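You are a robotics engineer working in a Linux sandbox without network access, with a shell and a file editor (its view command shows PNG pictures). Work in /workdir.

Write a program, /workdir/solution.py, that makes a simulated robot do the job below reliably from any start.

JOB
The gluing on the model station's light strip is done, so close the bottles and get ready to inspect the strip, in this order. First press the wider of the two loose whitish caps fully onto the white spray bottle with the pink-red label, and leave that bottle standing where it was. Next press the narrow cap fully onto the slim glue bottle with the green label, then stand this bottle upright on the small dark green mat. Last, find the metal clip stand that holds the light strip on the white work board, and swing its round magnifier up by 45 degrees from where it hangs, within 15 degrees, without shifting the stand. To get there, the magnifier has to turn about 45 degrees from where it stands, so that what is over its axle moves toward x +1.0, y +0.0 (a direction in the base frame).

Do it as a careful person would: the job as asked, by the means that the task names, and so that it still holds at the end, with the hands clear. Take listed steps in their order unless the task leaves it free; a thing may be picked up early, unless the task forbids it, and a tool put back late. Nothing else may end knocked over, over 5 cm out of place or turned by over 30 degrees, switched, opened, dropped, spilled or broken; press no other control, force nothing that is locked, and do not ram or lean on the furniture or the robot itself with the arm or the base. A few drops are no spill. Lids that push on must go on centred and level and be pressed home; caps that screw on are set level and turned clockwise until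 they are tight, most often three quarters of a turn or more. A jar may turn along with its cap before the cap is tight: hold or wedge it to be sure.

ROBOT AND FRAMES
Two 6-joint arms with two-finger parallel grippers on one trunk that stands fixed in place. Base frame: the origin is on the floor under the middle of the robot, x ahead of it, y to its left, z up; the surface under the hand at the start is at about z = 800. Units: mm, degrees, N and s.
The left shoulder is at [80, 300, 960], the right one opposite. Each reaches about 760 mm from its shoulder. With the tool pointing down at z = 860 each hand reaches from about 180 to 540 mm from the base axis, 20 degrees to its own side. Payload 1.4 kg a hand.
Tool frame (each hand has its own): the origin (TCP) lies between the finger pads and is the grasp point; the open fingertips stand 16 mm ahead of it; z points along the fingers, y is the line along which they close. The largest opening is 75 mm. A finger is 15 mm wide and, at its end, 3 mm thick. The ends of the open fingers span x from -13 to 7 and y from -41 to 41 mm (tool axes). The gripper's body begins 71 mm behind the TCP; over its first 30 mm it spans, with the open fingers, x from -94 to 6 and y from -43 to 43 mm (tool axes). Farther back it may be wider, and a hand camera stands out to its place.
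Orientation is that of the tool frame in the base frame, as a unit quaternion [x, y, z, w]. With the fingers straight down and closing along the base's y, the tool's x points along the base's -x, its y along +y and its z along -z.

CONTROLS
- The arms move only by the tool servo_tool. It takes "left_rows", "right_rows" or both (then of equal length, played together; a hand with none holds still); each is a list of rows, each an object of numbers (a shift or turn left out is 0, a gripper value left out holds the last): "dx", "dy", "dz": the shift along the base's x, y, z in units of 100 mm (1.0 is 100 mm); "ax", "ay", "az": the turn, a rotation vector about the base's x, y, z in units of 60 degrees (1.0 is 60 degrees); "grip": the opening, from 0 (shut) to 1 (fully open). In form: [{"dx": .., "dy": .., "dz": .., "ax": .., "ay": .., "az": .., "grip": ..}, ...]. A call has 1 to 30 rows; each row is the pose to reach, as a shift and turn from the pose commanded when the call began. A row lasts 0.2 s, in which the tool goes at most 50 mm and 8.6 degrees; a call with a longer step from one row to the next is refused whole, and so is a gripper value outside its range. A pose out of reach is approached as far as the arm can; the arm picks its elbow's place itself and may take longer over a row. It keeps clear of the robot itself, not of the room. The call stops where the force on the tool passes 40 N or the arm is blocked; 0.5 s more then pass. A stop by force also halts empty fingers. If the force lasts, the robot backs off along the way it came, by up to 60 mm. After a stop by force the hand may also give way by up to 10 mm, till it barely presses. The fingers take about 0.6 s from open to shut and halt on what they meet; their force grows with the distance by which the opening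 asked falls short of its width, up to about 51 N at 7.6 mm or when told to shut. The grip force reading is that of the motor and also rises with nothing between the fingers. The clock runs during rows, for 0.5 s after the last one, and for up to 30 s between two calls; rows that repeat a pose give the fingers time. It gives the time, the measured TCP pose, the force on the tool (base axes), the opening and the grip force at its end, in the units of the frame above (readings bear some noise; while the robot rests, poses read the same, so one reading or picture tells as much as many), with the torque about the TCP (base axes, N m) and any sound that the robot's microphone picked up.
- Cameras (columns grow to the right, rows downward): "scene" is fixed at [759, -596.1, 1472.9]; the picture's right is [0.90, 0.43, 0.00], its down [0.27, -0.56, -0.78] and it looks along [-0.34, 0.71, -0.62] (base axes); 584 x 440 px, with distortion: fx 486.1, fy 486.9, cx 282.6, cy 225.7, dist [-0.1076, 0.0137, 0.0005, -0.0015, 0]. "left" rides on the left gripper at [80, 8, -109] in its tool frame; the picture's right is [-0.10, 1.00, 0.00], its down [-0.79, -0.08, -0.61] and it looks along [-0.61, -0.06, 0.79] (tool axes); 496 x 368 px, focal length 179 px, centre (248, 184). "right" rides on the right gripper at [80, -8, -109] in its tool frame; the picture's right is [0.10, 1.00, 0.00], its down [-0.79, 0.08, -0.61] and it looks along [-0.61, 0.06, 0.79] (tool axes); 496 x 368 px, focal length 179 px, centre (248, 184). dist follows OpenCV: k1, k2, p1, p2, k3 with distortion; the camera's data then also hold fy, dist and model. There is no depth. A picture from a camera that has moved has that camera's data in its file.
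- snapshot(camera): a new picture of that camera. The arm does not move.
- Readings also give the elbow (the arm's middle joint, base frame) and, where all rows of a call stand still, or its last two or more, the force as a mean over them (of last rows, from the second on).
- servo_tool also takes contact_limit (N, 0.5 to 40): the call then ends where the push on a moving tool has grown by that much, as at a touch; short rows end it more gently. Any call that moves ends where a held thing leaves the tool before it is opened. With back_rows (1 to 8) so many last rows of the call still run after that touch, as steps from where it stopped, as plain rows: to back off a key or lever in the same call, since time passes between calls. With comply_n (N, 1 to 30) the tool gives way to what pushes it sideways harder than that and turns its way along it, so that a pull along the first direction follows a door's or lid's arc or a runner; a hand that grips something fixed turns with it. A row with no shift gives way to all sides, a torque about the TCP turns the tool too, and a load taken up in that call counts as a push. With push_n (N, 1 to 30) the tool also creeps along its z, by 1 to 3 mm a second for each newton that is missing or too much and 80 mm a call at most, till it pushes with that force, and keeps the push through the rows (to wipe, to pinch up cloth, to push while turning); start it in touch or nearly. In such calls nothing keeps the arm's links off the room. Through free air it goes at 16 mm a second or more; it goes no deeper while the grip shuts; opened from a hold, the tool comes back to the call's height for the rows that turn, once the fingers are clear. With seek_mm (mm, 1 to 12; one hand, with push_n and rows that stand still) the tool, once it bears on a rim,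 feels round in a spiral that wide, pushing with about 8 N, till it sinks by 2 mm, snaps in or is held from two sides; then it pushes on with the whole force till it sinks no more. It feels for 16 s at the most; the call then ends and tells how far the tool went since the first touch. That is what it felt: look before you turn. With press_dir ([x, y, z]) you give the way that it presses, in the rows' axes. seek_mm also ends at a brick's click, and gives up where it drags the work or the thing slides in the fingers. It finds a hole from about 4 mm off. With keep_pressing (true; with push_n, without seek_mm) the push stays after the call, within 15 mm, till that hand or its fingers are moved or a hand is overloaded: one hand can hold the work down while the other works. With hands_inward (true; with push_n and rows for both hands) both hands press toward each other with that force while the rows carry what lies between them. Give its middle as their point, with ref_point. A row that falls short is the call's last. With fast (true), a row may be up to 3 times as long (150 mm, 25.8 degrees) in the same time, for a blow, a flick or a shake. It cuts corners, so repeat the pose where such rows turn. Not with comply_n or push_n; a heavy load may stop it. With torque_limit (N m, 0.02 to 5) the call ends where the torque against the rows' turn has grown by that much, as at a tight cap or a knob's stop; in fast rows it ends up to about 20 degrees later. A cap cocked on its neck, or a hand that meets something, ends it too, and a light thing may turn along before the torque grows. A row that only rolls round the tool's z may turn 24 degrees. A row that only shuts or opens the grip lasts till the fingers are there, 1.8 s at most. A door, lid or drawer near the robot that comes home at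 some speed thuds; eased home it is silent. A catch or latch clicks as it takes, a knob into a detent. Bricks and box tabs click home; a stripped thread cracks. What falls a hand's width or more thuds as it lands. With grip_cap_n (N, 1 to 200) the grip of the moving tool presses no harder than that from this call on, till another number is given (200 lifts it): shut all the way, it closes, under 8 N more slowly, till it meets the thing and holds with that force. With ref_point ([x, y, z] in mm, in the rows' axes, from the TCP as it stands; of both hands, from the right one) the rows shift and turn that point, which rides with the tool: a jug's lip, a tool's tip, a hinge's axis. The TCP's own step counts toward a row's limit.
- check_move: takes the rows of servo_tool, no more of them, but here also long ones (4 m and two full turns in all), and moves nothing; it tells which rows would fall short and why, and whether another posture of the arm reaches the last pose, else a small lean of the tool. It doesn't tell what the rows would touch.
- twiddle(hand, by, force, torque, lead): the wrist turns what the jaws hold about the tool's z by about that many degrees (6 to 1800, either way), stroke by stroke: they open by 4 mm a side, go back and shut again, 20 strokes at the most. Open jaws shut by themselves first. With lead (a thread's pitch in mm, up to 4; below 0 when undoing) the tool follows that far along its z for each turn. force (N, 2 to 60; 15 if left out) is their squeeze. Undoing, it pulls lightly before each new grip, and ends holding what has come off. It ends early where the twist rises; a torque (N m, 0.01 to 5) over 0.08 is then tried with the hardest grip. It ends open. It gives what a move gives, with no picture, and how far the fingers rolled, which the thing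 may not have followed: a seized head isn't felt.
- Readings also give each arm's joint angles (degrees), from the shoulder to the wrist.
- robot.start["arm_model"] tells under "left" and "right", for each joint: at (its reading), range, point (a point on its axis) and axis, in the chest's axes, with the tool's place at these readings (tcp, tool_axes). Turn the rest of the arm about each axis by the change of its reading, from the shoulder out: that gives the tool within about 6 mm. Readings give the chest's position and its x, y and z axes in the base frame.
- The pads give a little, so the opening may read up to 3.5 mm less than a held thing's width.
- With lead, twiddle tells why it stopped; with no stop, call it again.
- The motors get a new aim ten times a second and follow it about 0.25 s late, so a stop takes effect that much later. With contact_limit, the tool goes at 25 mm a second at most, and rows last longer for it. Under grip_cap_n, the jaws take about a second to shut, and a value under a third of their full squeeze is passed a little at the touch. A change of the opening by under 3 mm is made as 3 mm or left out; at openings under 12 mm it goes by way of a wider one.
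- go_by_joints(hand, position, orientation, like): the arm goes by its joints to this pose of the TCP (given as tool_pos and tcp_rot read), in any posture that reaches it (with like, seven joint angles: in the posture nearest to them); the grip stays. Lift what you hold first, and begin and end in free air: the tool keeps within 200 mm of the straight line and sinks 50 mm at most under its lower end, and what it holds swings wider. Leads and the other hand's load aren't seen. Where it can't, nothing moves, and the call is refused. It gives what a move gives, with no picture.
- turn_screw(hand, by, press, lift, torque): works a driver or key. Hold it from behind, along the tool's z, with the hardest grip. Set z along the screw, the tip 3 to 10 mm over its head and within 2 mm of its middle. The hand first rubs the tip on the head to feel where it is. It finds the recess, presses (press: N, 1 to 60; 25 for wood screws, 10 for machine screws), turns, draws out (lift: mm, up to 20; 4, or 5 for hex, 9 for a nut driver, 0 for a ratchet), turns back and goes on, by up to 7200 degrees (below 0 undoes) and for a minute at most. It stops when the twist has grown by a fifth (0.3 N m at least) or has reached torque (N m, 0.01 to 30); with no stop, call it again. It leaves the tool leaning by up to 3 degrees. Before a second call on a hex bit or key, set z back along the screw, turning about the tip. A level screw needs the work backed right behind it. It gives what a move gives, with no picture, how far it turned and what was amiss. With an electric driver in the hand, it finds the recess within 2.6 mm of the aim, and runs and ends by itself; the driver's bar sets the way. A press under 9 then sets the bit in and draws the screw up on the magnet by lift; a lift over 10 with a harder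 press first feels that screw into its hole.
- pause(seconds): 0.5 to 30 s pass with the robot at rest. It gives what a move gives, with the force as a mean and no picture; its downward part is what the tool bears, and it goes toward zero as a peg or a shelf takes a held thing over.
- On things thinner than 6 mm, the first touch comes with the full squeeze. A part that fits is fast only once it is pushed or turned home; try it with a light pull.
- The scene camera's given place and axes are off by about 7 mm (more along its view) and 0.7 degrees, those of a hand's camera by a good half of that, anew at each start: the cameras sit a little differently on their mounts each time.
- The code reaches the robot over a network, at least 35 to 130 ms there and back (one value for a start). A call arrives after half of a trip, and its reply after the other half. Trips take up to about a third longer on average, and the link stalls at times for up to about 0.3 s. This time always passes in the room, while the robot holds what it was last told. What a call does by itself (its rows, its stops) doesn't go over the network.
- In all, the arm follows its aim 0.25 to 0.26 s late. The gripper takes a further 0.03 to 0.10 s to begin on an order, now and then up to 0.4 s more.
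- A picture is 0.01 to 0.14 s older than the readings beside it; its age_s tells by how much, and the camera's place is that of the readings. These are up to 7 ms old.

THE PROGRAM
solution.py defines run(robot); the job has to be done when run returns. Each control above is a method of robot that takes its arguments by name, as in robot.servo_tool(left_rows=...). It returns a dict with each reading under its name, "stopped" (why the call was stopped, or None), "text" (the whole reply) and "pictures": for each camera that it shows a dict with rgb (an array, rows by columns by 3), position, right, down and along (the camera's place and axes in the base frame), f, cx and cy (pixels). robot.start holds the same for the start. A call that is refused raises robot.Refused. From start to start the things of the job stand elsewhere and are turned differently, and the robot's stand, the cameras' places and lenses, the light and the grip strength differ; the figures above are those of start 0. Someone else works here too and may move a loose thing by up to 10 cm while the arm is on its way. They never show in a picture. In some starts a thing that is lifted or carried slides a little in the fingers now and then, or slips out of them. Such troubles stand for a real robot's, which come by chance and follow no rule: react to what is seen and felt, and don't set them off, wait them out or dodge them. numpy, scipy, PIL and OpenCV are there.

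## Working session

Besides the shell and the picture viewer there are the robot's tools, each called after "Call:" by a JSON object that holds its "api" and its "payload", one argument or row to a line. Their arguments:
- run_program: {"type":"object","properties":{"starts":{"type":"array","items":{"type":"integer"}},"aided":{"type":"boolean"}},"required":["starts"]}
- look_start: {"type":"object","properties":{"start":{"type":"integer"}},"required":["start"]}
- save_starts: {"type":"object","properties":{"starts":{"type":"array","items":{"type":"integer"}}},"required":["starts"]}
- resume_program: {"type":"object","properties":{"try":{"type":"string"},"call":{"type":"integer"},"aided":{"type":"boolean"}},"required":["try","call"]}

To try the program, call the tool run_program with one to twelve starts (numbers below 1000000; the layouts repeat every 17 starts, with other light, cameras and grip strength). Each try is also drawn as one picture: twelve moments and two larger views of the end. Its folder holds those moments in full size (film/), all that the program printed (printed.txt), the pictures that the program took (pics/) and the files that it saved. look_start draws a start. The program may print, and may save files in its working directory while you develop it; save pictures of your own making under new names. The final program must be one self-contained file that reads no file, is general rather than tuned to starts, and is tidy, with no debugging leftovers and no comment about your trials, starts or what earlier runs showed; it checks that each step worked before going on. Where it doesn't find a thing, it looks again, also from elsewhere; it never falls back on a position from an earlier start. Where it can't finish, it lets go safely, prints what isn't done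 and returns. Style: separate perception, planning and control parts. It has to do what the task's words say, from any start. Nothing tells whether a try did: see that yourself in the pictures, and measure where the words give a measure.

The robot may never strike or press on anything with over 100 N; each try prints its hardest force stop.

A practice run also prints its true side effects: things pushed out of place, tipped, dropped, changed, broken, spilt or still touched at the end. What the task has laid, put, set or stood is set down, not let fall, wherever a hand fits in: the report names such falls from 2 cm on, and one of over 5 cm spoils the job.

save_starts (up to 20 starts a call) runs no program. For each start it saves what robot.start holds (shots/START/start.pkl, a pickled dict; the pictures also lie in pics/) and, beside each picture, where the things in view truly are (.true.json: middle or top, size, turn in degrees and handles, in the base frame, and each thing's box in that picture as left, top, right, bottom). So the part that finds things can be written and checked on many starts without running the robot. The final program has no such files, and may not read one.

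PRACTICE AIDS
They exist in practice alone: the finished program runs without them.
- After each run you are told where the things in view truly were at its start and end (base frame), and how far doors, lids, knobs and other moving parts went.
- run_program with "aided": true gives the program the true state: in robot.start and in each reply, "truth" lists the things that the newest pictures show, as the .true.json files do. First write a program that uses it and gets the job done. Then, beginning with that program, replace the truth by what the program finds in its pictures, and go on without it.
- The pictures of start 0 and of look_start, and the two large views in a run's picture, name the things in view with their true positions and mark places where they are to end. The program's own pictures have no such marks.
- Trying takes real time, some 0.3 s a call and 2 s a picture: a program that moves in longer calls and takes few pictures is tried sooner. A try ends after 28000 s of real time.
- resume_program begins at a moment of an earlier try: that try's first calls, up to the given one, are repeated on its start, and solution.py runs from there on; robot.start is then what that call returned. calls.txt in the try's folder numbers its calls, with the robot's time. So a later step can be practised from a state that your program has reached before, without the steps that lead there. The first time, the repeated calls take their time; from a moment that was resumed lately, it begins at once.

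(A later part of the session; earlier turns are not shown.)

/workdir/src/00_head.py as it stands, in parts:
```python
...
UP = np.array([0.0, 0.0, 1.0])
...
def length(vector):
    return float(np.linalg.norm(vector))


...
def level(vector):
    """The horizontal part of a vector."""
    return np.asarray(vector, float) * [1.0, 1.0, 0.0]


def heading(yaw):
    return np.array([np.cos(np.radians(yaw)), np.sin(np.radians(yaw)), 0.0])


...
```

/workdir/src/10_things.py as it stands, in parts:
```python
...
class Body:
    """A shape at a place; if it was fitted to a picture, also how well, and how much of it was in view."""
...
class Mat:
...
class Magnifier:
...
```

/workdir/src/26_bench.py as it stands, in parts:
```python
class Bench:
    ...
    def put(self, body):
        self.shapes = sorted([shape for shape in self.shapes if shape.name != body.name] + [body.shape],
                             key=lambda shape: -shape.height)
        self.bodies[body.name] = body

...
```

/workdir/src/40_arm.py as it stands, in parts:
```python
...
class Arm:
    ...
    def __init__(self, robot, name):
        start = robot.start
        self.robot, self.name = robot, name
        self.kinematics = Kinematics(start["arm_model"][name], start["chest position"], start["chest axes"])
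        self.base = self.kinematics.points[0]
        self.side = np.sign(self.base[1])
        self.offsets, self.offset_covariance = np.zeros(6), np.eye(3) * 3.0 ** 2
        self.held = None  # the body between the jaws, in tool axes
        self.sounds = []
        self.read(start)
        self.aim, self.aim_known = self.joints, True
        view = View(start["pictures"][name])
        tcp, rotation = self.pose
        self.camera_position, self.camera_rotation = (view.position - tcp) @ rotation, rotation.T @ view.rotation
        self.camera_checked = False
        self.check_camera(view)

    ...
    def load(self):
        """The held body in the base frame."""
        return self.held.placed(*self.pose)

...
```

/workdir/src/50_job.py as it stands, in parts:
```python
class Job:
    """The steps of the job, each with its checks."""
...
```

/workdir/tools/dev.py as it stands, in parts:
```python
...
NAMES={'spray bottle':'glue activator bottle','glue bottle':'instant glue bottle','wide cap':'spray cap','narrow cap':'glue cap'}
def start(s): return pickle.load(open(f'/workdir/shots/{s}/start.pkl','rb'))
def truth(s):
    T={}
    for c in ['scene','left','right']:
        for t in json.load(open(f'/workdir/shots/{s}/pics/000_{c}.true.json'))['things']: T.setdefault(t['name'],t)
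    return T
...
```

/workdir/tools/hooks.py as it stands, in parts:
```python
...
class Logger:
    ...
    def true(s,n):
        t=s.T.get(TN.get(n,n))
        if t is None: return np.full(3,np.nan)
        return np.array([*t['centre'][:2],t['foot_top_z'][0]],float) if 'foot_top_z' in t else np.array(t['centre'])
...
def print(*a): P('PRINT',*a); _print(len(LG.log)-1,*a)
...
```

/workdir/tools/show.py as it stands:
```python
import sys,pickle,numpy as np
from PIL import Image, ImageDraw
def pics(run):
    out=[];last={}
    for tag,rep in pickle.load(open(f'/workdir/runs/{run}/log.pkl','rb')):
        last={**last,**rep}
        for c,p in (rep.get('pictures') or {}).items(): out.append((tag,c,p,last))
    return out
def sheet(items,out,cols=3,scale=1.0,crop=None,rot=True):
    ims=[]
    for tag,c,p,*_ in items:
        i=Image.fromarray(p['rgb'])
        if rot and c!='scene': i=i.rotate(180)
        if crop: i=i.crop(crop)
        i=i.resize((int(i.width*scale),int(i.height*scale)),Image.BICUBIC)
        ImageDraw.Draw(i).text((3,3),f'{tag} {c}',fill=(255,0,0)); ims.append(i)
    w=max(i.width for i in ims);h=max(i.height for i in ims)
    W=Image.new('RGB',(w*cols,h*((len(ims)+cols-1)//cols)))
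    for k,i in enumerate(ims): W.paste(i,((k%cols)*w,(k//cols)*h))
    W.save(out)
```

```bash
cd /workdir && cat src/50_job.py; cat tools/hooks.py
```

```text
class Job:
    """The steps of the job, each with its checks."""

    ATTEMPTS = 4
    CAP_GRIP, BOTTLE_GRIP, RING_GRIP = 22.0, 12.0, 14.0
    # Places for the left hand to look round from, mirrored for the right: x, y, yaw and pitch.
    SURVEY_PLACES = [(340, 200, -20, 20), (450, 230, -45, 30), (290, 140, -30, 10), (330, 340, 10, 20)]

    def __init__(self, robot):
        self.robot = robot
        self.arms = [Arm(robot, "left"), Arm(robot, "right")]
        self.bench = Bench()
        self.surveys = 0
        self.taken_at = None  # the pose in which the last thing was gripped

    def do(self):
        steps = [("find the things", self.find_station),
                 ("cap the spray bottle", lambda: self.close(SPRAY)),
                 ("cap the glue bottle", lambda: self.close(GLUE)),
                 ("stand the glue bottle on the mat", self.stand_on_mat),
                 ("swing the magnifier up", self.raise_magnifier)]
        for arm in self.arms:
            arm.slide(level(arm.pose[0]) + LOOKOUT_HEIGHT * UP, tool_rotation(0, 10), step=20.0)
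        for index, (name, step) in enumerate(steps):
            if not self.attempt(name, step):
                print("Not done:", "; ".join(name for name, _ in steps[index:]))
                break
        else:
            print("All done.")
        self.attempt("clear the hands", self.clear_hands)

    def attempt(self, name, step):
        for count in range(self.ATTEMPTS):
            try:
                if count:
                    self.clear_hands()
                    self.survey()
                step()
                return True
            except Setback as setback:
                print(f"While trying to {name}: {setback}.")
        return False

    # ---- Moving about and looking ----

    def obstacles(self, arm, *ignored):
        other = next(other for other in self.arms if other is not arm)
        position, rotation = other.pose
        hand = [np.r_[point[:2], 2000, 75] for point in (position, position + rotation @ CAMERA_PLACE)]
        return np.vstack([self.bench.obstacles(*ignored), hand])

    def go(self, arm, pose, *ignored):
        arm.travel(pose, self.obstacles(arm, *ignored), 28.0 if arm.held is None else 16.0)

    def rest(self, *arms):
        for arm in arms:
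            pose = np.array([310.0, 400.0 * arm.side, LOOKOUT_HEIGHT + 35]), tool_rotation(20 * arm.side, 20)
            if length(arm.pose[0] - pose[0]) > 30:
                self.go(arm, pose)

    def clear_hands(self):
        for arm in self.arms:
            if arm.held is not None:
                self.put_aside(arm)
            elif arm.opening < 20:
                arm.open_to(40)
        self.rest(*self.arms)

    def scene_view(self):
        view = View(self.robot.snapshot(camera="scene")["pictures"]["scene"])
        for arm in self.arms:
            view.cover_spheres(arm.spheres())
        return view

    def survey(self):
        """Place all loose things and the mat, looking from one place after another until none is missing."""
        self.rest(*self.arms)
        views = [self.scene_view()]
        self.bench.mat = self.bench.mat or find_mat(views[0])
        for _ in self.SURVEY_PLACES:
            x, y, yaw, pitch = self.SURVEY_PLACES[self.surveys % len(self.SURVEY_PLACES)]
            self.surveys += 1
            for arm in self.arms:
                arm.open_to(FULL_OPENING)
                self.go(arm, (np.array([x, y * arm.side, LOOKOUT_HEIGHT + 25]), tool_rotation(yaw * arm.side, pitch)))
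                views.append(arm.look())
                bottle = find_any_bottle(views[-1], self.bench.shapes)
                if bottle is not None:
                    arm.learn_plumb(views[-1], bottle)
                self.bench.mat = self.bench.mat or find_mat(views[-1])
            self.rest(*self.arms)
            missing = self.bench.locate_all(views[:1] + views[1:][-4:]) | (set() if self.bench.mat else {"mat"})
            if not missing:
                return
        raise Setback("could not find the " + " and the ".join(sorted(missing)))

    def look_over(self, arm, name):
        """Bring a hand's camera over a thing, and measure it and all around it."""
        for _ in range(3):
            expected = self.bench.bodies[name].foot
            self.go(arm, plan_lookout(arm, expected, 50.0 if arm.held is None else 10.0))
            view, pose = arm.look(), arm.pose
            found = [self.bench.bodies[name] for name in self.bench.refresh(view)]
            bottles = [body for body in found if body.shape.height > 50]
            if bottles:
                arm.learn_plumb(view, min(bottles, key=lambda bottle: np.trace(bottle.tilt_covariance)))
            for body in found:
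                self.bench.put(Body(body.shape, body.relative_to(*pose).placed(*arm.pose).foot, UP))
            if name not in [body.name for body in found]:
                raise Setback(f"the {name} is not where it was seen")
            if length(level(self.bench.bodies[name].foot - expected)) < 35:
                return self.bench.bodies[name]
        raise Setback(f"the {name} does not stay in one place")

    def measure(self, arm, name, view=None, plumb=False, by_base=False):
        """Measure a standing thing from close by."""
        view, known = view or arm.look(), self.bench.bodies[name]
        self.bench.cover_others(view, name)
        if by_base:
            body = fit_base(view, known)
        else:
            body = fit_body(view, known, search=12.0, tilt_sd=2.0 if known.shape.height > 50 else 0.5)
        if body.quality < (0.25 if by_base else 0.4) or body.seen < 0.2 or length(body.foot - known.foot) > 22:
            raise Setback(f"the {name} is not where it was")
        if plumb:
            body = arm.learn_plumb(view, body)
        self.bench.put(Body(body.shape, body.foot, UP))
        return body

    # ---- Picking up and setting down ----

    def pick(self, arm, name, rotation, heights, width, force):
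        """Come down on a thing by these heights of the tool over its foot, grip it and lift it."""
        body = self.bench.bodies[name]
        tall = body.shape.height > 50
        arm.open_to(opening_for(body.shape))
        self.go(arm, grip_pose(body.foot, heights[0], rotation))
        for height in heights[1:]:
            arm.slide(*grip_pose(self.measure(arm, name, by_base=tall).foot, height, rotation))
        for tolerance in (1.5, 1.5, 2.0, 2.0, 3.0, 3.0):
            body = self.measure(arm, name, by_base=tall)
            position = grip_pose(body.foot, heights[-1], rotation)[0]
            if length((position - arm.pose[0]) * [1, 1, 0.7]) < tolerance:
                break
            arm.slide(position, rotation, step=1.0)
        else:
            raise Setback(f"the jaws do not get round the {name}")
        arm.shut(force)
        if abs(arm.opening - width) > 3.5:
            arm.open_to(opening_for(body.shape))
            raise Setback(f"the jaws did not close on the {name}")
        seen = Body(body.shape, body.foot, UP).relative_to(*arm.pose)
        arm.held = Body(body.shape, seen.foot * [1, 0, 1], unit(seen.axis * [1, 0, 1]))
        self.bench.take(name)
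        self.taken_at = arm.pose
        arm.slide(arm.pose[0] + 20 * UP)
        arm.look()

    def set_down(self, arm, surface):
        """Lower the held thing until the surface bears it, let it go and rise."""
        position, rotation = arm.pose
        stalls = 0
        while stalls < 2:
            height = arm.pose[0][2]
            position = position - 3 * UP
            arm.slide(position, rotation, step=1.5)
            at_rest = height - arm.pose[0][2] < 1.2 and arm.load.foot[2] < surface + 14
            stalls = stalls + 1 if at_rest or arm.pose[0][2] - position[2] > 12 else 0
        arm.slide(arm.pose[0] - 1.5 * UP)
        body = arm.load
        arm.open_to(opening_for(body.shape))
        self.bench.put(Body(body.shape, body.foot, UP))
        arm.slide(arm.pose[0] + 30 * UP, step=8.0)

    def put_aside(self, arm):
        """Put the held thing back where it was taken."""
        if arm.opening < 3:
            self.bench.put(Body(arm.held.shape, level(arm.pose[0]) + BENCH_HEIGHT * UP, UP))
            arm.open_to(40)
            return
        self.go(arm, shifted(self.taken_at, 20 * UP))
        self.set_down(arm, arm.held.placed(*self.taken_at).foot[2])

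    # ---- The steps ----

    def find_station(self):
        if not self.surveys:
            self.survey()
        mat = self.bench.mat
        for along in (160, -160, 400, -400):
            point = mat.middle + along * mat.along
            arm = min(self.arms, key=lambda arm: length(point - arm.base))
            self.rest(*[other for other in self.arms if other is not arm])
            views = []
            for distance, yaw in ((100.0, arm.bearing(point)), (130.0, RING_YAW)):
                self.go(arm, plan_ring_view(arm, point, distance, yaw))
                views.append(arm.look())
            magnifier, score = find_magnifier(views, point)
            if score > 0.5:
                self.bench.magnifier = magnifier
                return
        raise Setback("could not find the magnifier")

    def close(self, closure):
        """Press a cap onto its bottle."""
        arm, pitch = plan_capping(self.arms, closure, self.bench)
        self.rest(*[other for other in self.arms if other is not arm])
        self.look_over(arm, closure.bottle.name)
        cap = self.look_over(arm, closure.cap.name)
        rotation = plan_cap_pick(arm, cap, closure, pitch, self.obstacles(arm, cap.name))[1]
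        if rotation is None:
            raise Setback(f"the {arm.name} hand cannot get at the {cap.name}")
        heights = [closure.grip_height + rise for rise in (28, 12, 0)]
        self.pick(arm, cap.name, rotation, heights, closure.grip_width, self.CAP_GRIP)
        bottle = self.look_over(arm, closure.bottle.name)
        rotation = plan_cap_press(arm, bottle, closure, pitch, self.obstacles(arm, bottle.name))[1]
        if rotation is None:
            raise Setback(f"the {arm.name} hand cannot get at the {bottle.name}")
        self.go(arm, arm.pose_for_load(bottle.point(closure.bottle.height + 18), rotation))
        for ahead in (0.0, 0.0, -2.5, 2.5, -5.0, 5.0):
            try:
                if self.lower_cap(arm, closure, rotation, ahead) and self.seat_cap(arm, closure, rotation, ahead):
                    break
            except Setback:
                self.lift_cap(arm, closure)
                raise
            self.lift_cap(arm, closure)
        else:
            raise Setback(f"the {cap.name} does not go down on its bottle")
        arm.open_to(opening_for(cap.shape))
        arm.slide(arm.pose[0] + 30 * UP, step=8.0)
        view = arm.look()
        bottle = self.measure(arm, bottle.name, view)
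        gap, score = measure_cap_gap(view, bottle, closure)
        self.bench.put(Body(closure.bottle.topped_by(closure.cap, closure.seat), bottle.foot, UP))

    def lower_cap(self, arm, closure, rotation, ahead):
        """Centre the held cap over its bottle, or that far ahead, and lower it. Tells whether its way was free."""
        top, offset = closure.bottle.height, ahead * unit(level(rotation[:, 2]))
        for tolerance in (0.0, 1.2, 1.2, 1.5, 1.5, 2.0, 2.5):
            bottle = self.measure(arm, closure.bottle.name, plumb=True)
            miss = bottle.point(top) + offset - arm.load.foot
            if length(level(miss)) < tolerance and miss[2] > -9:
                break
            arm.slide(*arm.pose_for_load(bottle.foot + offset + (top + (5 if tolerance else 9)) * UP, rotation), step=2.0)
        else:
            raise Setback(f"the {closure.cap.name} does not come to rest over its bottle")
        for height in np.linspace(top - 1, closure.seat + 7, 1 + round((top - closure.seat - 8) / 4)):
            position, rotation = arm.pose_for_load(bottle.foot + offset + height * UP, rotation)
            arm.slide(position, rotation, step=2.0)
            if arm.pose[0][2] - position[2] > 5.5 or length(arm.pose[0] - position) > 7.5:
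                return False
        return True

    def lift_cap(self, arm, closure):
        """Take the held cap straight up, clear of its bottle."""
        if arm.held is not None:
            bottle = self.bench.bodies[closure.bottle.name]
            arm.slide(*arm.pose_for_load(bottle.point(closure.bottle.height + 12), arm.pose[1]))

    def seat_cap(self, arm, closure, rotation, ahead):
        """Press the lowered cap home; while its rim catches on the neck, raise it a little and try close by."""
        bottle, forward = self.bench.bodies[closure.bottle.name], yaw_of(rotation[:, 2])
        for direction in (180, 60, -60):
            if self.press(arm, closure):
                return True
            for height in (11, 7):
                foot = bottle.point(closure.seat + height) + ahead * heading(forward) + 1.5 * heading(forward + direction)
                arm.slide(*arm.pose_for_load(foot, rotation), step=2.0)
        return self.press(arm, closure)

    def press(self, arm, closure):
        """Press ever harder while the cap is down at its seat, then ease off. Tells whether it snapped home."""
        start, rotation = arm.pose
        seat = self.bench.bodies[closure.bottle.name].point(closure.seat)
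        lead = np.clip(arm.aim - arm.joints, -arm.FRICTION_LAG, arm.FRICTION_LAG)
        arm.sounds.clear()
        for force in np.arange(2.0, PRESS_LIMIT + 1, 2.0):
            snapped = arm.sounds[-1:] == ["snap"]
            arm.push((level(start) + arm.pose[0][2] * UP, rotation), lead, force)
            down = arm.load.foot[2] - seat[2] < (8.0 if force < 6 else 4.5)
            if snapped or not down or length(level(arm.pose[0] - start)) > 9:
                break
        for force in np.arange(force - 4, 0, -4):
            arm.push((level(start) + arm.pose[0][2] * UP, rotation), 0.0, force)
        arm.push(arm.pose, 0.0, 0.0)
        return "snap" in arm.sounds

    def stand_on_mat(self):
        name = GLUE.bottle.name
        arm, pitch = plan_carry(self.arms, self.bench.bodies[name], self.bench)
        self.rest(*[other for other in self.arms if other is not arm])
        self.go(arm, plan_lookout(arm, self.bench.mat.middle))
        self.bench.mat = find_mat(arm.look()) or self.bench.mat
        bottle = self.look_over(arm, name)
        rotation = plan_bottle_grip(arm, bottle, pitch, self.obstacles(arm, name))[1]
        _, foot, final_rotation = plan_mat_spot(arm, bottle.shape, pitch, self.bench)
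        if rotation is None or foot is None:
            raise Setback(f"the {arm.name} hand cannot carry the {name}")
        heights = [CARRY_GRIP_HEIGHT + rise for rise in (30, 0)]
        self.pick(arm, name, rotation, heights, 2 * bottle.shape.radius - 1, self.BOTTLE_GRIP)
        self.go(arm, arm.pose_for_load(foot + 22 * UP, final_rotation))
        arm.look()
        self.set_down(arm, foot[2])
        bottle = self.look_over(arm, name)
        if self.bench.mat.margin(bottle.foot) < bottle.shape.radius:
            raise Setback(f"the {name} does not stand wholly on the mat")

    def raise_magnifier(self):
        arm = min(self.arms, key=lambda arm: length(self.bench.magnifier.middle - arm.base))
        self.rest(*[other for other in self.arms if other is not arm])
        arm.open_to(FULL_OPENING)
        vantage = plan_ring_view(arm, self.bench.magnifier.middle, 110.0, RING_YAW + 8)
        self.go(arm, vantage)
        view, known = arm.look(), self.bench.magnifier
        ring, score = fit_ring(view, known, 20.0)
        if score < 0.5 and known.angle:
            ring, score = measure_swing(view, known.hinge)
        elif score < 0.5:
            self.find_station()
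        for _ in range(4):
            if score < 0.5:
                raise Setback("the magnifier is not where it was")
            self.bench.magnifier = ring
            if abs(ring.angle - SWING) < 9:
                return
            self.swing(arm, ring, SWING + SWING_SLACK * np.sign(SWING - ring.angle))
            self.go(arm, vantage)
            ring, score = measure_swing(arm.look(), ring.hinge)
        raise Setback("the magnifier does not stay at its angle")

    def swing(self, arm, ring, goal):
        """Take the magnifier by its rim and turn it about its hinge, in as many strokes as the arm's reach needs."""
        obstacles = self.obstacles(arm)
        rotation = plan_ring_grip(arm, ring, goal, obstacles)
        self.go(arm, ring_grip_pose(ring, rotation, 65.0))
        try:
            for back in (35, 18, 0):
                found, score = fit_ring(arm.look(), ring, 15.0)
                if score < 0.6:
                    raise Setback("lost sight of the magnifier")
                ring = found
                arm.slide(*ring_grip_pose(ring, rotation, back))
            for _ in range(4):
                arm.shut(self.RING_GRIP)
                if abs(arm.opening - 2 * RING_RADIUS) > 4:
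                    raise Setback("the jaws did not close on the magnifier")
                gripped = (ring.middle - arm.pose[0]) @ arm.pose[1]
                for angle, pose in plan_stroke(arm, arm.pose, ring, goal):
                    arm.follow([pose], loaded=True)
                    ring = Magnifier(ring.hinge, angle)
                ring = ring.moved_to(arm.pose[0] + arm.pose[1] @ gripped)
                arm.open_to(FULL_OPENING)
                if abs(goal - ring.angle) < 5:
                    break
                arm.slide(*ring_grip_pose(ring, plan_ring_grip(arm, ring, goal, obstacles)), step=6.0)
        finally:
            self.bench.magnifier = ring
            arm.open_to(FULL_OPENING)
            arm.slide(*ring_grip_pose(ring, turn(10 * -arm.pose[1][:, 1]) @ arm.pose[1], 65.0), step=8.0)


def run(robot):
    Job(robot).do()


# ---------------- DEV hooks
import pickle, traceback, time as _time, sys as _sys
np.set_printoptions(precision=1,suppress=True,linewidth=220)
TN={'spray bottle':'glue activator bottle','glue bottle':'instant glue bottle','wide cap':'spray cap','narrow cap':'glue cap'}
class Logger:
    def __init__(s,robot):
        s._r=robot; s.start=robot.start; s.Refused=robot.Refused; s.log=[('start',robot.start)]; s.T={}; s.args=[None]; s.views=[]; s.ev=[]; s._t(robot.start); s.fresh=set()
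    def _t(s,rep):
        if rep.get('truth') is not None: s.fresh={t['name'] for t in rep['truth']}
        for t in rep.get('truth') or []: s.T[t['name']]=t
    def __getattr__(s,n):
        f=getattr(s._r,n)
        def call(**kw):
            st=[fr.name for fr in traceback.extract_stack()[:-1] if fr.name not in('<lambda>','wrapped','call','play','follow')]
            tag='/'.join(st[st.index('do')+1:]) if 'do' in st else ''
            tag=tag.replace('attempt/','')
            rep=f(**kw); s._t(rep); s.log.append((f'{len(s.log)} {tag}',rep)); s.args.append((n,kw))
            if rep.get('heard') or rep.get('stopped'): P('  !!',tag,'heard',rep.get('heard'),'stopped',rep.get('stopped'))
            return rep
        return call
    def true(s,n):
        t=s.T.get(TN.get(n,n))
        if t is None: return np.full(3,np.nan)
        return np.array([*t['centre'][:2],t['foot_top_z'][0]],float) if 'foot_top_z' in t else np.array(t['centre'])
    def save(s): pickle.dump(s.log,open('log.pkl','wb')); pickle.dump(s.args,open('args.pkl','wb')); pickle.dump(s.views,open('views.pkl','wb')); pickle.dump(s.ev,open('ev.pkl','wb'))
LG=None
_out=[]
def P(*a): _out.append(' '.join([str(len(LG.log)-1)]+[('%.2f'%x if isinstance(x,(float,np.floating)) else str(x)) for x in a]))
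_print=print
def print(*a): P('PRINT',*a); _print(len(LG.log)-1,*a)
def hook(owner,name,after):
    f=getattr(owner,name) if not isinstance(owner,dict) else owner[name]
    def wrapped(*a,**k):
        r=f(*a,**k); after(r,*a,**k); return r
    if isinstance(owner,dict): owner[name]=wrapped
    else: setattr(owner,name,wrapped)
def B(b): return None if b is None else dict(name=b.name,foot=b.foot,axis=b.axis,q=b.quality,seen=b.seen,h=b.shape.height)
def tstate(n):
    t=LG.T.get(TN.get(n,n),{}); return (t.get('centre'),t.get('tilt'))
def _look(v,a):
    LG.views.append(dict(call=len(LG.log)-1,tag=LG.log[-1][0],arm=a.name,position=v.position,rotation=v.rotation,pose=a.pose,opening=a.opening,held=B(a.held),hidden=np.packbits(v.hidden),T=dict(LG.T),bodies={k:B(b) for k,b in JOB.bench.bodies.items()},joints=a.joints,offsets=a.offsets.copy()))
hook(Arm,'look',_look)
hook(Job,'scene_view',lambda v,j:LG.views.append(dict(call=len(LG.log)-1,tag=LG.log[-1][0],arm='scene',position=v.position,rotation=v.rotation,hidden=np.packbits(v.hidden),T=dict(LG.T))))
hook(Arm,'learn_plumb',lambda r,a,v,b:P('   plumb',a.name,b.name,'tilt',np.degrees(b.axis[:2]),'off',a.offsets[3:]))
def _fit(r,v,g,**k):
    P('   fit',r.name,r.foot,'err',r.foot-LG.true(r.name),'moved',r.foot-g.foot,'tilt %.1f q %.2f seen %.2f'%(r.tilt,r.quality,r.seen),'d %.0f'%v.depth(r.middle),LG.log[-1][0].split(' ')[-1])
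    LG.ev.append(('fit',len(LG.log)-1,B(r),k))
hook(globals(),'fit_body',_fit)
hook(Bench,'locate_all',lambda r,b,v:[P('located',n,x.foot,'err',x.foot-LG.true(n),'support',x.quality) for n,x in b.bodies.items()]+[P('missing',r)])
hook(globals(),'find_mat',lambda r,v,**k:P('mat',r and (r.middle,r.middle-LG.true('small craft mat'),yaw_of(r.across))))
hook(globals(),'fit_ring',lambda r,v,g,s:P('   ring',r[0].middle,'err',r[0].middle-LG.true('magnifier'),'score',r[1]))
hook(globals(),'find_magnifier',lambda r,*a:P('found ring err',r[0].middle-LG.true('magnifier'),'score',r[1]))
hook(globals(),'measure_swing',lambda r,v,h:P('swing',r[0].angle,r[1],'true',LG.T['magnifier']['now'] if 'magnifier' in LG.T else None))
hook(globals(),'plan_capping',lambda r,*a:P('plan capping',r[0].name,r[1]))
hook(globals(),'plan_carry',lambda r,*a:P('plan carry',r[0].name,r[1]))
def _push(r,a,pose,lead,f):
    n=a.held.name; b={'wide cap':'spray bottle','narrow cap':'glue bottle'}[n]; u=unit(level(pose[1][:,2])); F=np.array([u,np.cross(UP,u),UP])
    P('   push',f,'at',F@(a.load.foot-JOB.bench.bodies[b].point(98 if n=='wide cap' else 77)),'w',a.opening,'F',np.array(LG.log[-1][1].get(a.name+'_mean force',[0,0,0])),tstate(n),tstate(b))
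hook(Arm,'push',_push)
def _meas(r,j,a,name,*x,**k):
    if a.held is not None and a.held.name in('wide cap','narrow cap') and LG.T:
        u=unit(level(a.pose[1][:,2])); F=np.array([u,np.cross(UP,u),UP]); H={'wide cap':28,'narrow cap':22.6}[a.held.name]
        c=np.array(LG.T[TN[a.held.name]]['centre']); b=np.array(LG.T[TN[name]]['centre'])*[1,1,0]+[0,0,800]
        e=F@((a.load.point(H/2)-r.foot)-(c-b)); P('ALIGN',a.held.name,'est-true',e,'est',F@(a.load.foot-r.point(r.shape.height)),'held',a.held.foot); LG.ev.append(('align',len(LG.log)-1,a.held.name,e,F,c-b))
hook(Job,'measure',_meas)
hook(globals(),'measure_cap_gap',lambda r,v,b,c:P('GAP',c.cap.name,'%.2f %.2f'%r,tstate(c.cap.name),tstate(c.bottle.name)))
hook(Job,'lower_cap',lambda r,j,a,c,ro,ah:P('LOWER',c.cap.name,ah,r))
hook(Job,'press',lambda r,j,a,c:P('PRESS',c.cap.name,r,a.sounds))
hook(Arm,'shut',lambda r,a,f:P('shut',a.name,'w',a.opening,'f',LG.log[-1][1][a.name+'_finger_force']))
def _slide(r,a,p,rot=None,**k):
    P('   slide',a.name,'miss',a.pose[0]-p,*((a.held.name,a.load.foot,'w',a.opening,tstate(a.held.name)) if a.held is not None else ()))
hook(Arm,'slide',_slide)
hook(Arm,'travel',lambda r,a,g,*x:P('go',a.name,g[0],'yaw %.0f pitch %.0f'%(yaw_of(g[1][:,2]),angle_between(g[1][:,2],-UP)),'miss',a.pose[0]-g[0],'rows',len(LG.args[-1][1][a.name+'_rows']),'t',LG.log[-1][1].get('time')))
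def _follow(r,a,poses,**k):
    if 'swing' in LG.log[-1][0] and 'magnifier' in LG.T:
        s=LG.T.get('helping-hands stand',{}); c=np.array(s.get('centre',[0,0,0])); _follow.c=getattr(_follow,'c',c) if s else c
        P('   follow','miss',a.pose[0]-poses[-1][0],'w',a.opening,'ring',LG.T['magnifier']['now'],'stand',c-_follow.c,s.get('yaw'),s.get('tilt'),'pz',LG.T['magnifier']['pivot'][2]-881,'rot',turn_of(a.pose[1]@poses[-1][1].T))
        if not s: del _follow.c
hook(Arm,'follow',_follow)
JOB=None
def run(robot):
    global LG,JOB
    LG=Logger(robot); t0=_time.process_time()
    try:
        JOB=Job(LG); JOB.do()
    except Exception:
        print(traceback.format_exc()[-1500:])
    finally:
        P('cpu',_time.process_time()-t0,'time',LG.log[-1][1].get('time'))
        LG.save(); open('trace.txt','w').write('\n'.join(_out)+'\n')
```

```bash
cd /workdir && cat tools/dev.py tools/t25.py tools/t24.py tools/t15.py tools/tr.sh tools/sub.py; ls runs; ls runs/023* | head -30
```

```text
import sys,glob,pickle,json,os,time; sys.path.insert(0,'/workdir/tools')
for f in sorted(glob.glob('/workdir/src/*.py')): exec(compile(open(f).read(),f,'exec'))
from show import pics, sheet
from PIL import Image
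np.set_printoptions(precision=2,suppress=True,linewidth=200)
NAMES={'spray bottle':'glue activator bottle','glue bottle':'instant glue bottle','wide cap':'spray cap','narrow cap':'glue cap'}
def start(s): return pickle.load(open(f'/workdir/shots/{s}/start.pkl','rb'))
def truth(s):
    T={}
    for c in ['scene','left','right']:
        for t in json.load(open(f'/workdir/shots/{s}/pics/000_{c}.true.json'))['things']: T.setdefault(t['name'],t)
    return T
def draw(v,fits,pad=12,size=300,flip=True):
    uv=np.vstack([f.uv for f in fits]); H,W=v.colour.shape[:2]
    x0,y0=np.clip(uv.min(0)-pad,0,[W-10,H-10]).astype(int); x1,y1=np.clip(uv.max(0)+pad,10,[W,H]).astype(int)
    S=size/max(y1-y0,x1-x0)
    im=cv2.resize(np.clip(v.colour[y0:y1,x0:x1]*1.15,0,255).astype(np.uint8),None,fx=S,fy=S,interpolation=cv2.INTER_CUBIC)
    for f in fits:
        for p,w,s in zip(f.uv,f.w,v.sees(f.uv)):
            cv2.circle(im,tuple(np.round(((np.clip(p,-999,999)-[x0,y0]+.5)*S-.5)*16).astype(int).tolist()),12,(0,255,0) if w>0.3 else (0,0,255) if not s else (255,0,0),-1,cv2.LINE_AA,4)
    return np.ascontiguousarray(im[::-1,::-1] if flip and v.dist is None else im)
def grid(ims,out,width=1900,labels=None):
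    rows=[[]];x=0
    for k,i in enumerate(ims):
        i=np.ascontiguousarray(i)
        if labels: cv2.putText(i,str(labels[k]),(2,12),0,0.4,(255,255,255),1,cv2.LINE_AA)
        if x+i.shape[1]>width and rows[-1]: rows.append([]);x=0
        rows[-1].append(i);x+=i.shape[1]+3
    R=[]
    for r in rows:
        h=max(i.shape[0] for i in r); R.append(np.hstack([np.pad(i,((0,h-i.shape[0]+3),(0,3),(0,0))) for i in r]))
    w=max(r.shape[1] for r in R)
    Image.fromarray(np.vstack([np.pad(r,((0,0),(0,w-r.shape[1]),(0,0))) for r in R])).save(out)
class Run:
    """Replays the pictures of a logged run."""
    def __init__(s,run):
        d=glob.glob(f'/workdir/runs/{run}*')[0]; s.name=os.path.basename(d)
        s.log=pickle.load(open(d+'/log.pkl','rb')); s.views=pickle.load(open(d+'/views.pkl','rb'))
    def view(s,m):
        if isinstance(m,int): m=next(x for x in s.views if x['call']==m)
        v=View(s.log[m['call']][1]['pictures'][m['arm']]); v.position,v.rotation=m['position'],m['rotation']
        v.hidden=np.unpackbits(m['hidden'])[:v.hidden.size].reshape(v.hidden.shape); v.meta=m; return v
    def rgb(s,call):
        (c,p),=s.log[call][1]['pictures'].items(); return p['rgb'] if c=='scene' else np.ascontiguousarray(p['rgb'][::-1,::-1])
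    def sheet(s,calls,out='/workdir/view/a.png',scale=1.0,width=1900):
        grid([cv2.resize(s.rgb(c),None,fx=scale,fy=scale,interpolation=cv2.INTER_CUBIC) for c in calls],out,width,[s.log[c][0][:60] for c in calls])
def tfoot(m,name):
    t=m['T'].get(NAMES[name]); return None if t is None else np.array([*t['centre'][:2],t['foot_top_z'][0]])
import sys; sys.path.insert(0,'/workdir/tools')
from dev import *
import dev
CAPPED=GLUE.bottle.topped_by(GLUE.cap,77)
def fb(view,known,zsd,top):
    view=view.copy()
    if top: view.cover(np.vstack([known.point(h)+circle(known.shape.radius+15,UP,12) for h in (top,130)]))
    middle=known.foot+best_shift(view,view.slope,*coarse_outline(view,known),search_grid(view,known.foot,12.0))[0]
    return fit_body(view,Body(known.shape,middle,UP),tilt_sd=0.5,shift_sd=(30,30,zsd))
ims=[];lab=[]
for d in sorted(glob.glob('/workdir/runs/023*')):
    r=Run(os.path.basename(d)); ms=[m for m in r.views if 'stand_on_mat/pick/measure' in m['tag']][:3]
    for m in ms:
        v=r.view(m); k=Body(CAPPED,m['bodies']['glue bottle']['foot'],UP); pos,rot=m['pose']; u=unit(level(rot[:,2]))
        a=fit_base(v,k); s=f"{r.name[-2:]} {m['call']} z{a.foot[2]:.0f}"
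        for top in (45,60,0):
            f=fb(v,k,30,top); s+=f" | top{top}: {(f.foot-a.foot)@u:5.1f} z{f.foot[2]:.0f} q{f.quality:.2f}"
        print(s)
        if m is ms[0] or m is ms[-1]: ims.append(draw(v,[f],pad=14,size=300)); lab.append(s[:6])
grid(ims,'view/a.png',1500,lab)
import sys; sys.path.insert(0,'/workdir/tools')
from dev import *
SH={'wide cap':SPRAY.cap,'narrow cap':GLUE.cap,'glue bottle':GLUE.bottle.topped_by(GLUE.cap,77)}
def inhand(pat):
    for d in sorted(glob.glob(f'/workdir/runs/{pat}*')):
        r=Run(os.path.basename(d)); first=None; n=0
        for m in r.views:
            h=m.get('held')
            if not h: first=None; n=0; continue
            first=first or h; n+=1
            if n>5: continue
            v=View(r.log[m['call']][1]['pictures'][m['arm']]); pos,rot=m['pose']
            v.position,v.rotation=(m['position']-pos)@rot,rot.T@m['rotation']
            yield r.name,m,v,Body(SH[h['name']],first['foot'],first['axis']),n
if __name__=='__main__':
    for name,m,v,b,n in inhand('023'):
        if b.name!=sys.argv[1]: continue
        cover_gripper(v,np.zeros(3),np.eye(3),m['opening']-float(sys.argv[2]))
        f0=fit_body(v,b,tilt_sd=0.05,shift_sd=(0.05,0.3,0.05))
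        f=fit_body(v,b,tilt_sd=np.array([0.5,8,0.5]),shift_sd=(4,0.3,4))
        if n==1: print('\n',name[-2:],end=' ')
        d=f.middle-b.middle; fw=np.cross(b.axis,[0,1,0])
        print('[%.1f %.1f t%.0f q%.2f/%.2f]'%(d@fw,d@b.axis,np.degrees(np.cross(b.axis,f.axis)[1]),f0.quality,f.quality),end=' ')
from dev import *
class R:
    def __init__(s,S): s.start=S
for s in range(17):
    S=start(s);T=truth(s); t=time.time(); r=R(S); J=Job(r); b=J.bench
    for sh in list(b.shapes): b.put(Body(sh,np.r_[T[NAMES[sh.name]]['centre'][:2],800.],UP))
    b.mat=Mat(np.r_[T['small craft mat']['centre'][:2],804.],heading(90),heading(0)); b.magnifier=Magnifier(np.array(T['magnifier']['pivot']))
    o=f'{s:2d} '
    for c in (SPRAY,GLUE):
        a,p=plan_capping(J.arms,c,b); cap=b.bodies[c.cap.name]; bo=b.bodies[c.bottle.name]
        c1,r1=plan_cap_pick(a,cap,c,p,b.obstacles(cap.name)); c2,r2=plan_cap_press(a,bo,c,p,b.obstacles(cap.name,bo.name))
        o+='| %s %d pick %.0f sw %.0f press %.0f sw %.0f'%(a.name[0],p,c1,yaw_of(r1[:,2])-a.bearing(cap.foot),c2,yaw_of(r2[:,2])-a.bearing(bo.foot))
        b.take(cap.name); b.put(Body(c.bottle.topped_by(c.cap,c.seat),bo.foot,UP))
    bo=b.bodies['glue bottle']; a,p=plan_carry(J.arms,bo,b); c1,r1=plan_bottle_grip(a,bo,p,b.obstacles(bo.name)); c2,f,r2=plan_mat_spot(a,bo.shape,p,b)
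    o+='| %s %d grip %.0f sw %.0f spot %.0f %s'%(a.name[0],p,c1,yaw_of(r1[:,2])-a.bearing(bo.foot),c2,f-b.mat.middle)
    o+='| ring '+' '.join('%.0f'%angle_between(plan_ring_grip(J.arms[0],Magnifier(b.magnifier.hinge,x))[1][:,2],-UP) for x in(0,25,48,65))
    print(o,'%.1fs'%(time.time()-t))
#!/bin/bash
# usage: tr.sh run from to [regex]
f=$(ls -d /workdir/runs/$1*|head -1)/trace.txt
awk -v a=${2:-0} -v b=${3:-9999} '$1>=a && $1<=b' $f | grep -E "${4:-.}" | sed -E 's/  */ /g; s/\[ /[/g; s/\.0([],])/\1/g; s/ (close|survey|stand_on_mat|find_station|raise_magnifier)\/[a-z_\/]*$//' | cut -c1-170 | head -${5:-90}
def sub(p,*pairs):
    p='/workdir/'+(p if '/' in p else 'src/'+p); s=open(p).read()
    for a,b in zip(pairs[::2],pairs[1::2]):
        assert s.count(a)==1,(p,a,s.count(a)); s=s.replace(a,b)
    open(p,'w').write(s)
002_start0
003_start0
004_start0
005_start0
006_start0
007_start0
008_start0
009_start0
010_start0
011_start0
012_start0
013_start0
014_start3
015_start0
016_start0
017_start0
017_start1
018_start0
018_start1
019_start11
019_start12
019_start14
019_start17
019_start4
019_start5
019_start8
020_start12
020_start17
020_start5
021_start12
021_start17
021_start5
022_start12
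022_start17
022_start4
022_start5
023_start19
023_start20
023_start23
023_start24
023_start26
023_start27
023_start29
023_start30
023_start31
023_start32
023_start33
023_start35
runs/023_start19:
args.pkl
calls.txt
ev.pkl
film
film.png
log.pkl
pics
printed.txt
solution.py
trace.txt
views.pkl

runs/023_start20:
args.pkl
calls.txt
ev.pkl
film
film.png
log.pkl
pics
printed.txt
solution.py
trace.txt
views.pkl

runs/023_start23:
args.pkl
calls.txt
ev.pkl
```

View /workdir/start0/pics/000_scene.png

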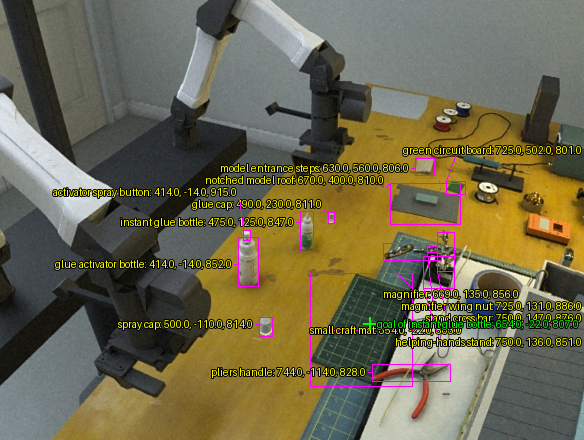

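```bash
cd /workdir && cat > tools/t27.py <<'E'
from dev import *
class R:
    def __init__(s,S): s.start=S
def job(s):
    S=start(s);T=truth(s); r=R(S); J=Job(r); b=J.bench
    for sh in list(b.shapes): b.put(Body(sh,np.r_[T[NAMES[sh.name]]['centre'][:2],800.],UP))
    b.mat=Mat(np.r_[T['small craft mat']['centre'][:2],804.],heading(90),heading(0)); b.magnifier=Magnifier(np.array(T['magnifier']['pivot']))
    return J,T
if __name__=='__main__':
  for s in range(17):
    J,T=job(s); b=J.bench
    g=b.bodies['glue bottle'].foot; m=b.mat.middle
    print(s,' '.join(f"{n[:6]}{x.foot[:2].round().astype(int)}" for n,x in b.bodies.items()),'mat',m[:2],T['small craft mat'].get('yaw'),'| glue dist',[int(length(level(g-a.base))) for a in J.arms],'mat dist',[int(length(level(m-a.base))) for a in J.arms], 'chest',start(s)['chest position'])
E
cd tools && python t27.py; cd ..; python - <<'E'
import json
T=json.load(open('/workdir/shots/0/pics/000_scene.true.json'))
for t in T['things']: print({k:v for k,v in t.items() if k not in('box',)})
E
```

```text
0 spray [414 -14] glue b[475 125] wide c[ 500 -110] narrow[490 230] mat [654. -22.] -90.0 | glue dist [450, 594] mat dist [675, 655] chest [-0.0, -0.2, 960.1]
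1 spray [381 -11] glue b[495 239] wide c[ 450 -110] narrow[440 230] mat [604. -22.] -90.0 | glue dist [439, 692] mat dist [631, 610] chest [0.2, -0.0, 960.1]
2 spray [342 -36] glue b[426 149] wide c[ 400 -210] narrow[390 130] mat [ 554. -122.] -90.0 | glue dist [396, 579] mat dist [649, 525] chest [-0.1, -0.0, 960.0]
3 spray [ 384 -147] glue b[574 111] wide c[ 500 -210] narrow[490 130] mat [ 654. -122.] -90.0 | glue dist [547, 658] mat dist [728, 620] chest [-0.2, -0.1, 959.9]
4 spray [385 -43] glue b[512  81] wide c[ 500 -210] narrow[490 130] mat [ 654. -122.] -90.0 | glue dist [502, 591] mat dist [728, 620] chest [-0.1, -0.0, 960.1]
5 spray [385  63] glue b[451   4] wide c[ 450 -160] narrow[440 180] mat [604. -72.] -90.0 | glue dist [490, 495] mat dist [658, 589] chest [0.1, -0.0, 960.2]
6 spray [ 380 -148] glue b[519 170] wide c[ 450 -210] narrow[440 130] mat [ 604. -122.] -90.0 | glue dist [477, 657] mat dist [688, 572] chest [-0.0, -0.1, 959.9]
7 spray [506  77] glue b[443 177] wide c[ 500 -110] narrow[490 230] mat [654. -22.] -90.0 | glue dist [402, 611] mat dist [675, 655] chest [-0.0, -0.2, 960.0]
8 spray [ 312 -140] glue b[300 123] wide c[ 400 -160] narrow[390 180] mat [554. -72.] -90.0 | glue dist [298, 486] mat dist [618, 544] chest [-0.1, 0.1, 959.9]
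9 spray [370 -41] glue b[396 194] wide c[ 450 -160] narrow[440 180] mat [604. -72.] -90.0 | glue dist [352, 597] mat dist [659, 590] chest [-0.2, -0.2, 960.0]
10 spray [416  60] glue b[344 225] wide c[ 400 -160] narrow[390 180] mat [554. -72.] -90.0 | glue dist [293, 596] mat dist [618, 544] chest [-0.1, 0.1, 960.0]
11 spray [413 -62] glue b[430  89] wide c[ 500 -160] narrow[490 180] mat [654. -72.] -90.0 | glue dist [425, 536] mat dist [700, 636] chest [0.0, -0.0, 959.7]
12 spray [ 452 -108] glue b[328 183] wide c[ 400 -110] narrow[390 230] mat [554. -22.] -90.0 | glue dist [292, 552] mat dist [589, 566] chest [0.0, 0.0, 960.0]
13 spray [392  65] glue b[451 268] wide c[ 450 -110] narrow[440 230] mat [604. -22.] -90.0 | glue dist [392, 689] mat dist [632, 611] chest [0.0, -0.2, 959.9]
14 spray [ 481 -115] glue b[396  95] wide c[ 450 -210] narrow[440 130] mat [ 604. -122.] -90.0 | glue dist [393, 518] mat dist [688, 572] chest [-0.1, 0.2, 959.9]
15 spray [403 -72] glue b[483 129] wide c[ 500 -160] narrow[490 180] mat [654. -72.] -90.0 | glue dist [456, 602] mat dist [700, 636] chest [-0.0, -0.1, 959.9]
16 spray [ 477 -102] glue b[527 192] wide c[ 500 -210] narrow[490 130] mat [ 654. -122.] -90.0 | glue dist [479, 678] mat dist [728, 620] chest [0.1, -0.0, 960.0]
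{'name': 'glue activator bottle', 'centre': [414.0, -14.0, 852.0], 'size': [36.0, 36.0, 104.0], 'yaw': -167.0, 'tilt': 0, 'foot_top_z': [800.0, 904.0]}
{'name': 'instant glue bottle', 'centre': [475.0, 125.0, 847.0], 'size': [26.0, 26.0, 95.0], 'yaw': 54.0, 'tilt': 0, 'foot_top_z': [800.0, 895.0]}
{'name': 'small craft mat', 'centre': [654.0, -22.0, 803.0], 'size': [230.0, 114.0, 2.0], 'yaw': -90.0, 'tilt': 0, 'foot_top_z': [802.0, 804.0]}
{'name': 'magnifier', 'centre': [669.0, 135.0, 856.0], 'handles': [[702.0, 134.0, 871.0]], 'moves': 'turns', 'axis': [0.04, 1.0, 0.0], 'pivot': [738.0, 132.0, 881.0], 'now': -0.2, 'shut_open': [-5.0, 95.0]}
{'name': 'glue cap', 'centre': [490.0, 230.0, 811.0], 'size': [12.0, 11.0, 23.0], 'yaw': -90.0, 'tilt': 0, 'foot_top_z': [800.0, 823.0]}
{'name': 'spray cap', 'centre': [500.0, -110.0, 814.0], 'size': [22.0, 22.0, 28.0], 'yaw': -90.0, 'tilt': 0, 'foot_top_z': [800.0, 828.0]}
{'name': 'activator spray button', 'centre': [414.0, -14.0, 915.0], 'moves': 'slides', 'axis': [0.0, 0.0, -1.0], 'now': -0.0, 'shut_open': [0.0, 5.0]}
{'name': 'notched model roof', 'centre': [670.0, 400.0, 810.0], 'size': [116.0, 155.0, 21.0], 'yaw': -84.0, 'tilt': 0, 'foot_top_z': [800.0, 821.0]}
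{'name': 'spare-clamp wing nut', 'centre': [739.0, 219.0, 863.0], 'handles': [[739.0, 221.0, 865.0]], 'moves': 'turns', 'axis': [0.15, -0.63, -0.76], 'pivot': [740.0, 217.0, 860.0], 'now': -0.0, 'shut_open': [-180.0, 90.0]}
{'name': 'model entrance steps', 'centre': [630.0, 560.0, 806.0], 'size': [70.0, 40.0, 12.0], 'yaw': -86.0, 'tilt': 0, 'foot_top_z': [800.0, 812.0]}
{'name': 'magnifier wing nut', 'centre': [725.0, 131.0, 886.0], 'handles': [[725.0, 130.0, 889.0]], 'moves': 'turns', 'axis': [0.25, 0.26, -0.93], 'pivot': [726.0, 132.0, 883.0], 'now': 0.0, 'shut_open': [-180.0, 90.0]}
{'name': 'model wall panel', 'centre': [510.0, -650.0, 801.0], 'size': [110.0, 70.0, 2.0], 'yaw': -90.0, 'tilt': 0, 'foot_top_z': [800.0, 802.0]}
{'name': 'stand cross bar', 'centre': [750.0, 147.0, 876.0], 'handles': [[745.0, 180.0, 866.0]], 'moves': 'turns', 'axis': [0.0, 0.0, 1.0], 'pivot': [740.0, 136.0, 873.0], 'now': -0.0, 'shut_open': [-60.0, 60.0]}
{'name': 'helping-hands stand', 'centre': [750.0, 136.0, 851.0], 'size': [52.0, 49.0, 54.0], 'yaw': -91.0, 'tilt': 0, 'foot_top_z': [824.0, 878.0]}
{'name': 'green circuit board', 'centre': [725.0, 502.0, 801.0], 'size': [50.0, 34.0, 2.0], 'yaw': -98.0, 'tilt': 0, 'foot_top_z': [800.0, 802.0]}
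{'name': 'pliers handle', 'centre': [744.0, -114.0, 828.0], 'moves': 'turns', 'axis': [0.0, 0.0, -1.0], 'pivot': [775.0, -99.0, 824.0], 'now': 34.0, 'shut_open': [0.0, 50.0]}
```

```bash
cd /workdir && for s in 20 23 33; do echo == $s; cat runs/023_start$s/printed.txt | cut -c1-200; bash tools/tr.sh 023_start$s 0 9999 'plan carry' ; done; bash tools/tr.sh 023_start20 0 9999 'plan carry' | head -1
```

```text
== 20
122 While trying to stand the glue bottle on the mat: the jaws do not get round the glue bottle.
145 While trying to stand the glue bottle on the mat: a pose is out of the right arm's reach.
175 While trying to stand the glue bottle on the mat: a pose is out of the right arm's reach.
175 While trying to stand the glue bottle on the mat: the right hand has no clear way.
175 Not done: stand the glue bottle on the mat; swing the magnifier up
175 While trying to clear the hands: the right hand has no clear way.
175 While trying to clear the hands: the right hand has no clear way.
175 While trying to clear the hands: the right hand has no clear way.
175 While trying to clear the hands: the right hand has no clear way.
101 plan carry right 50
132 plan carry right 45
155 plan carry right 45
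== 23
127 While trying to stand the glue bottle on the mat: a pose is out of the right arm's reach.
146 While trying to stand the glue bottle on the mat: a pose is out of the right arm's reach.
165 While trying to stand the glue bottle on the mat: a pose is out of the right arm's reach.
181 While trying to stand the glue bottle on the mat: the right hand cannot carry the glue bottle.
181 Not done: stand the glue bottle on the mat; swing the magnifier up
117 plan carry right 45
137 plan carry right 45
156 plan carry right 45
175 plan carry right 45
== 33
117 While trying to stand the glue bottle on the mat: the right hand cannot carry the glue bottle.
131 While trying to stand the glue bottle on the mat: the right hand cannot carry the glue bottle.
145 While trying to stand the glue bottle on the mat: the right hand cannot carry the glue bottle.
164 While trying to stand the glue bottle on the mat: a pose is out of the right arm's reach.
164 Not done: stand the glue bottle on the mat; swing the magnifier up
112 plan carry right 50
127 plan carry right 50
141 plan carry right 50
155 plan carry right 50
101 plan carry right 50
```

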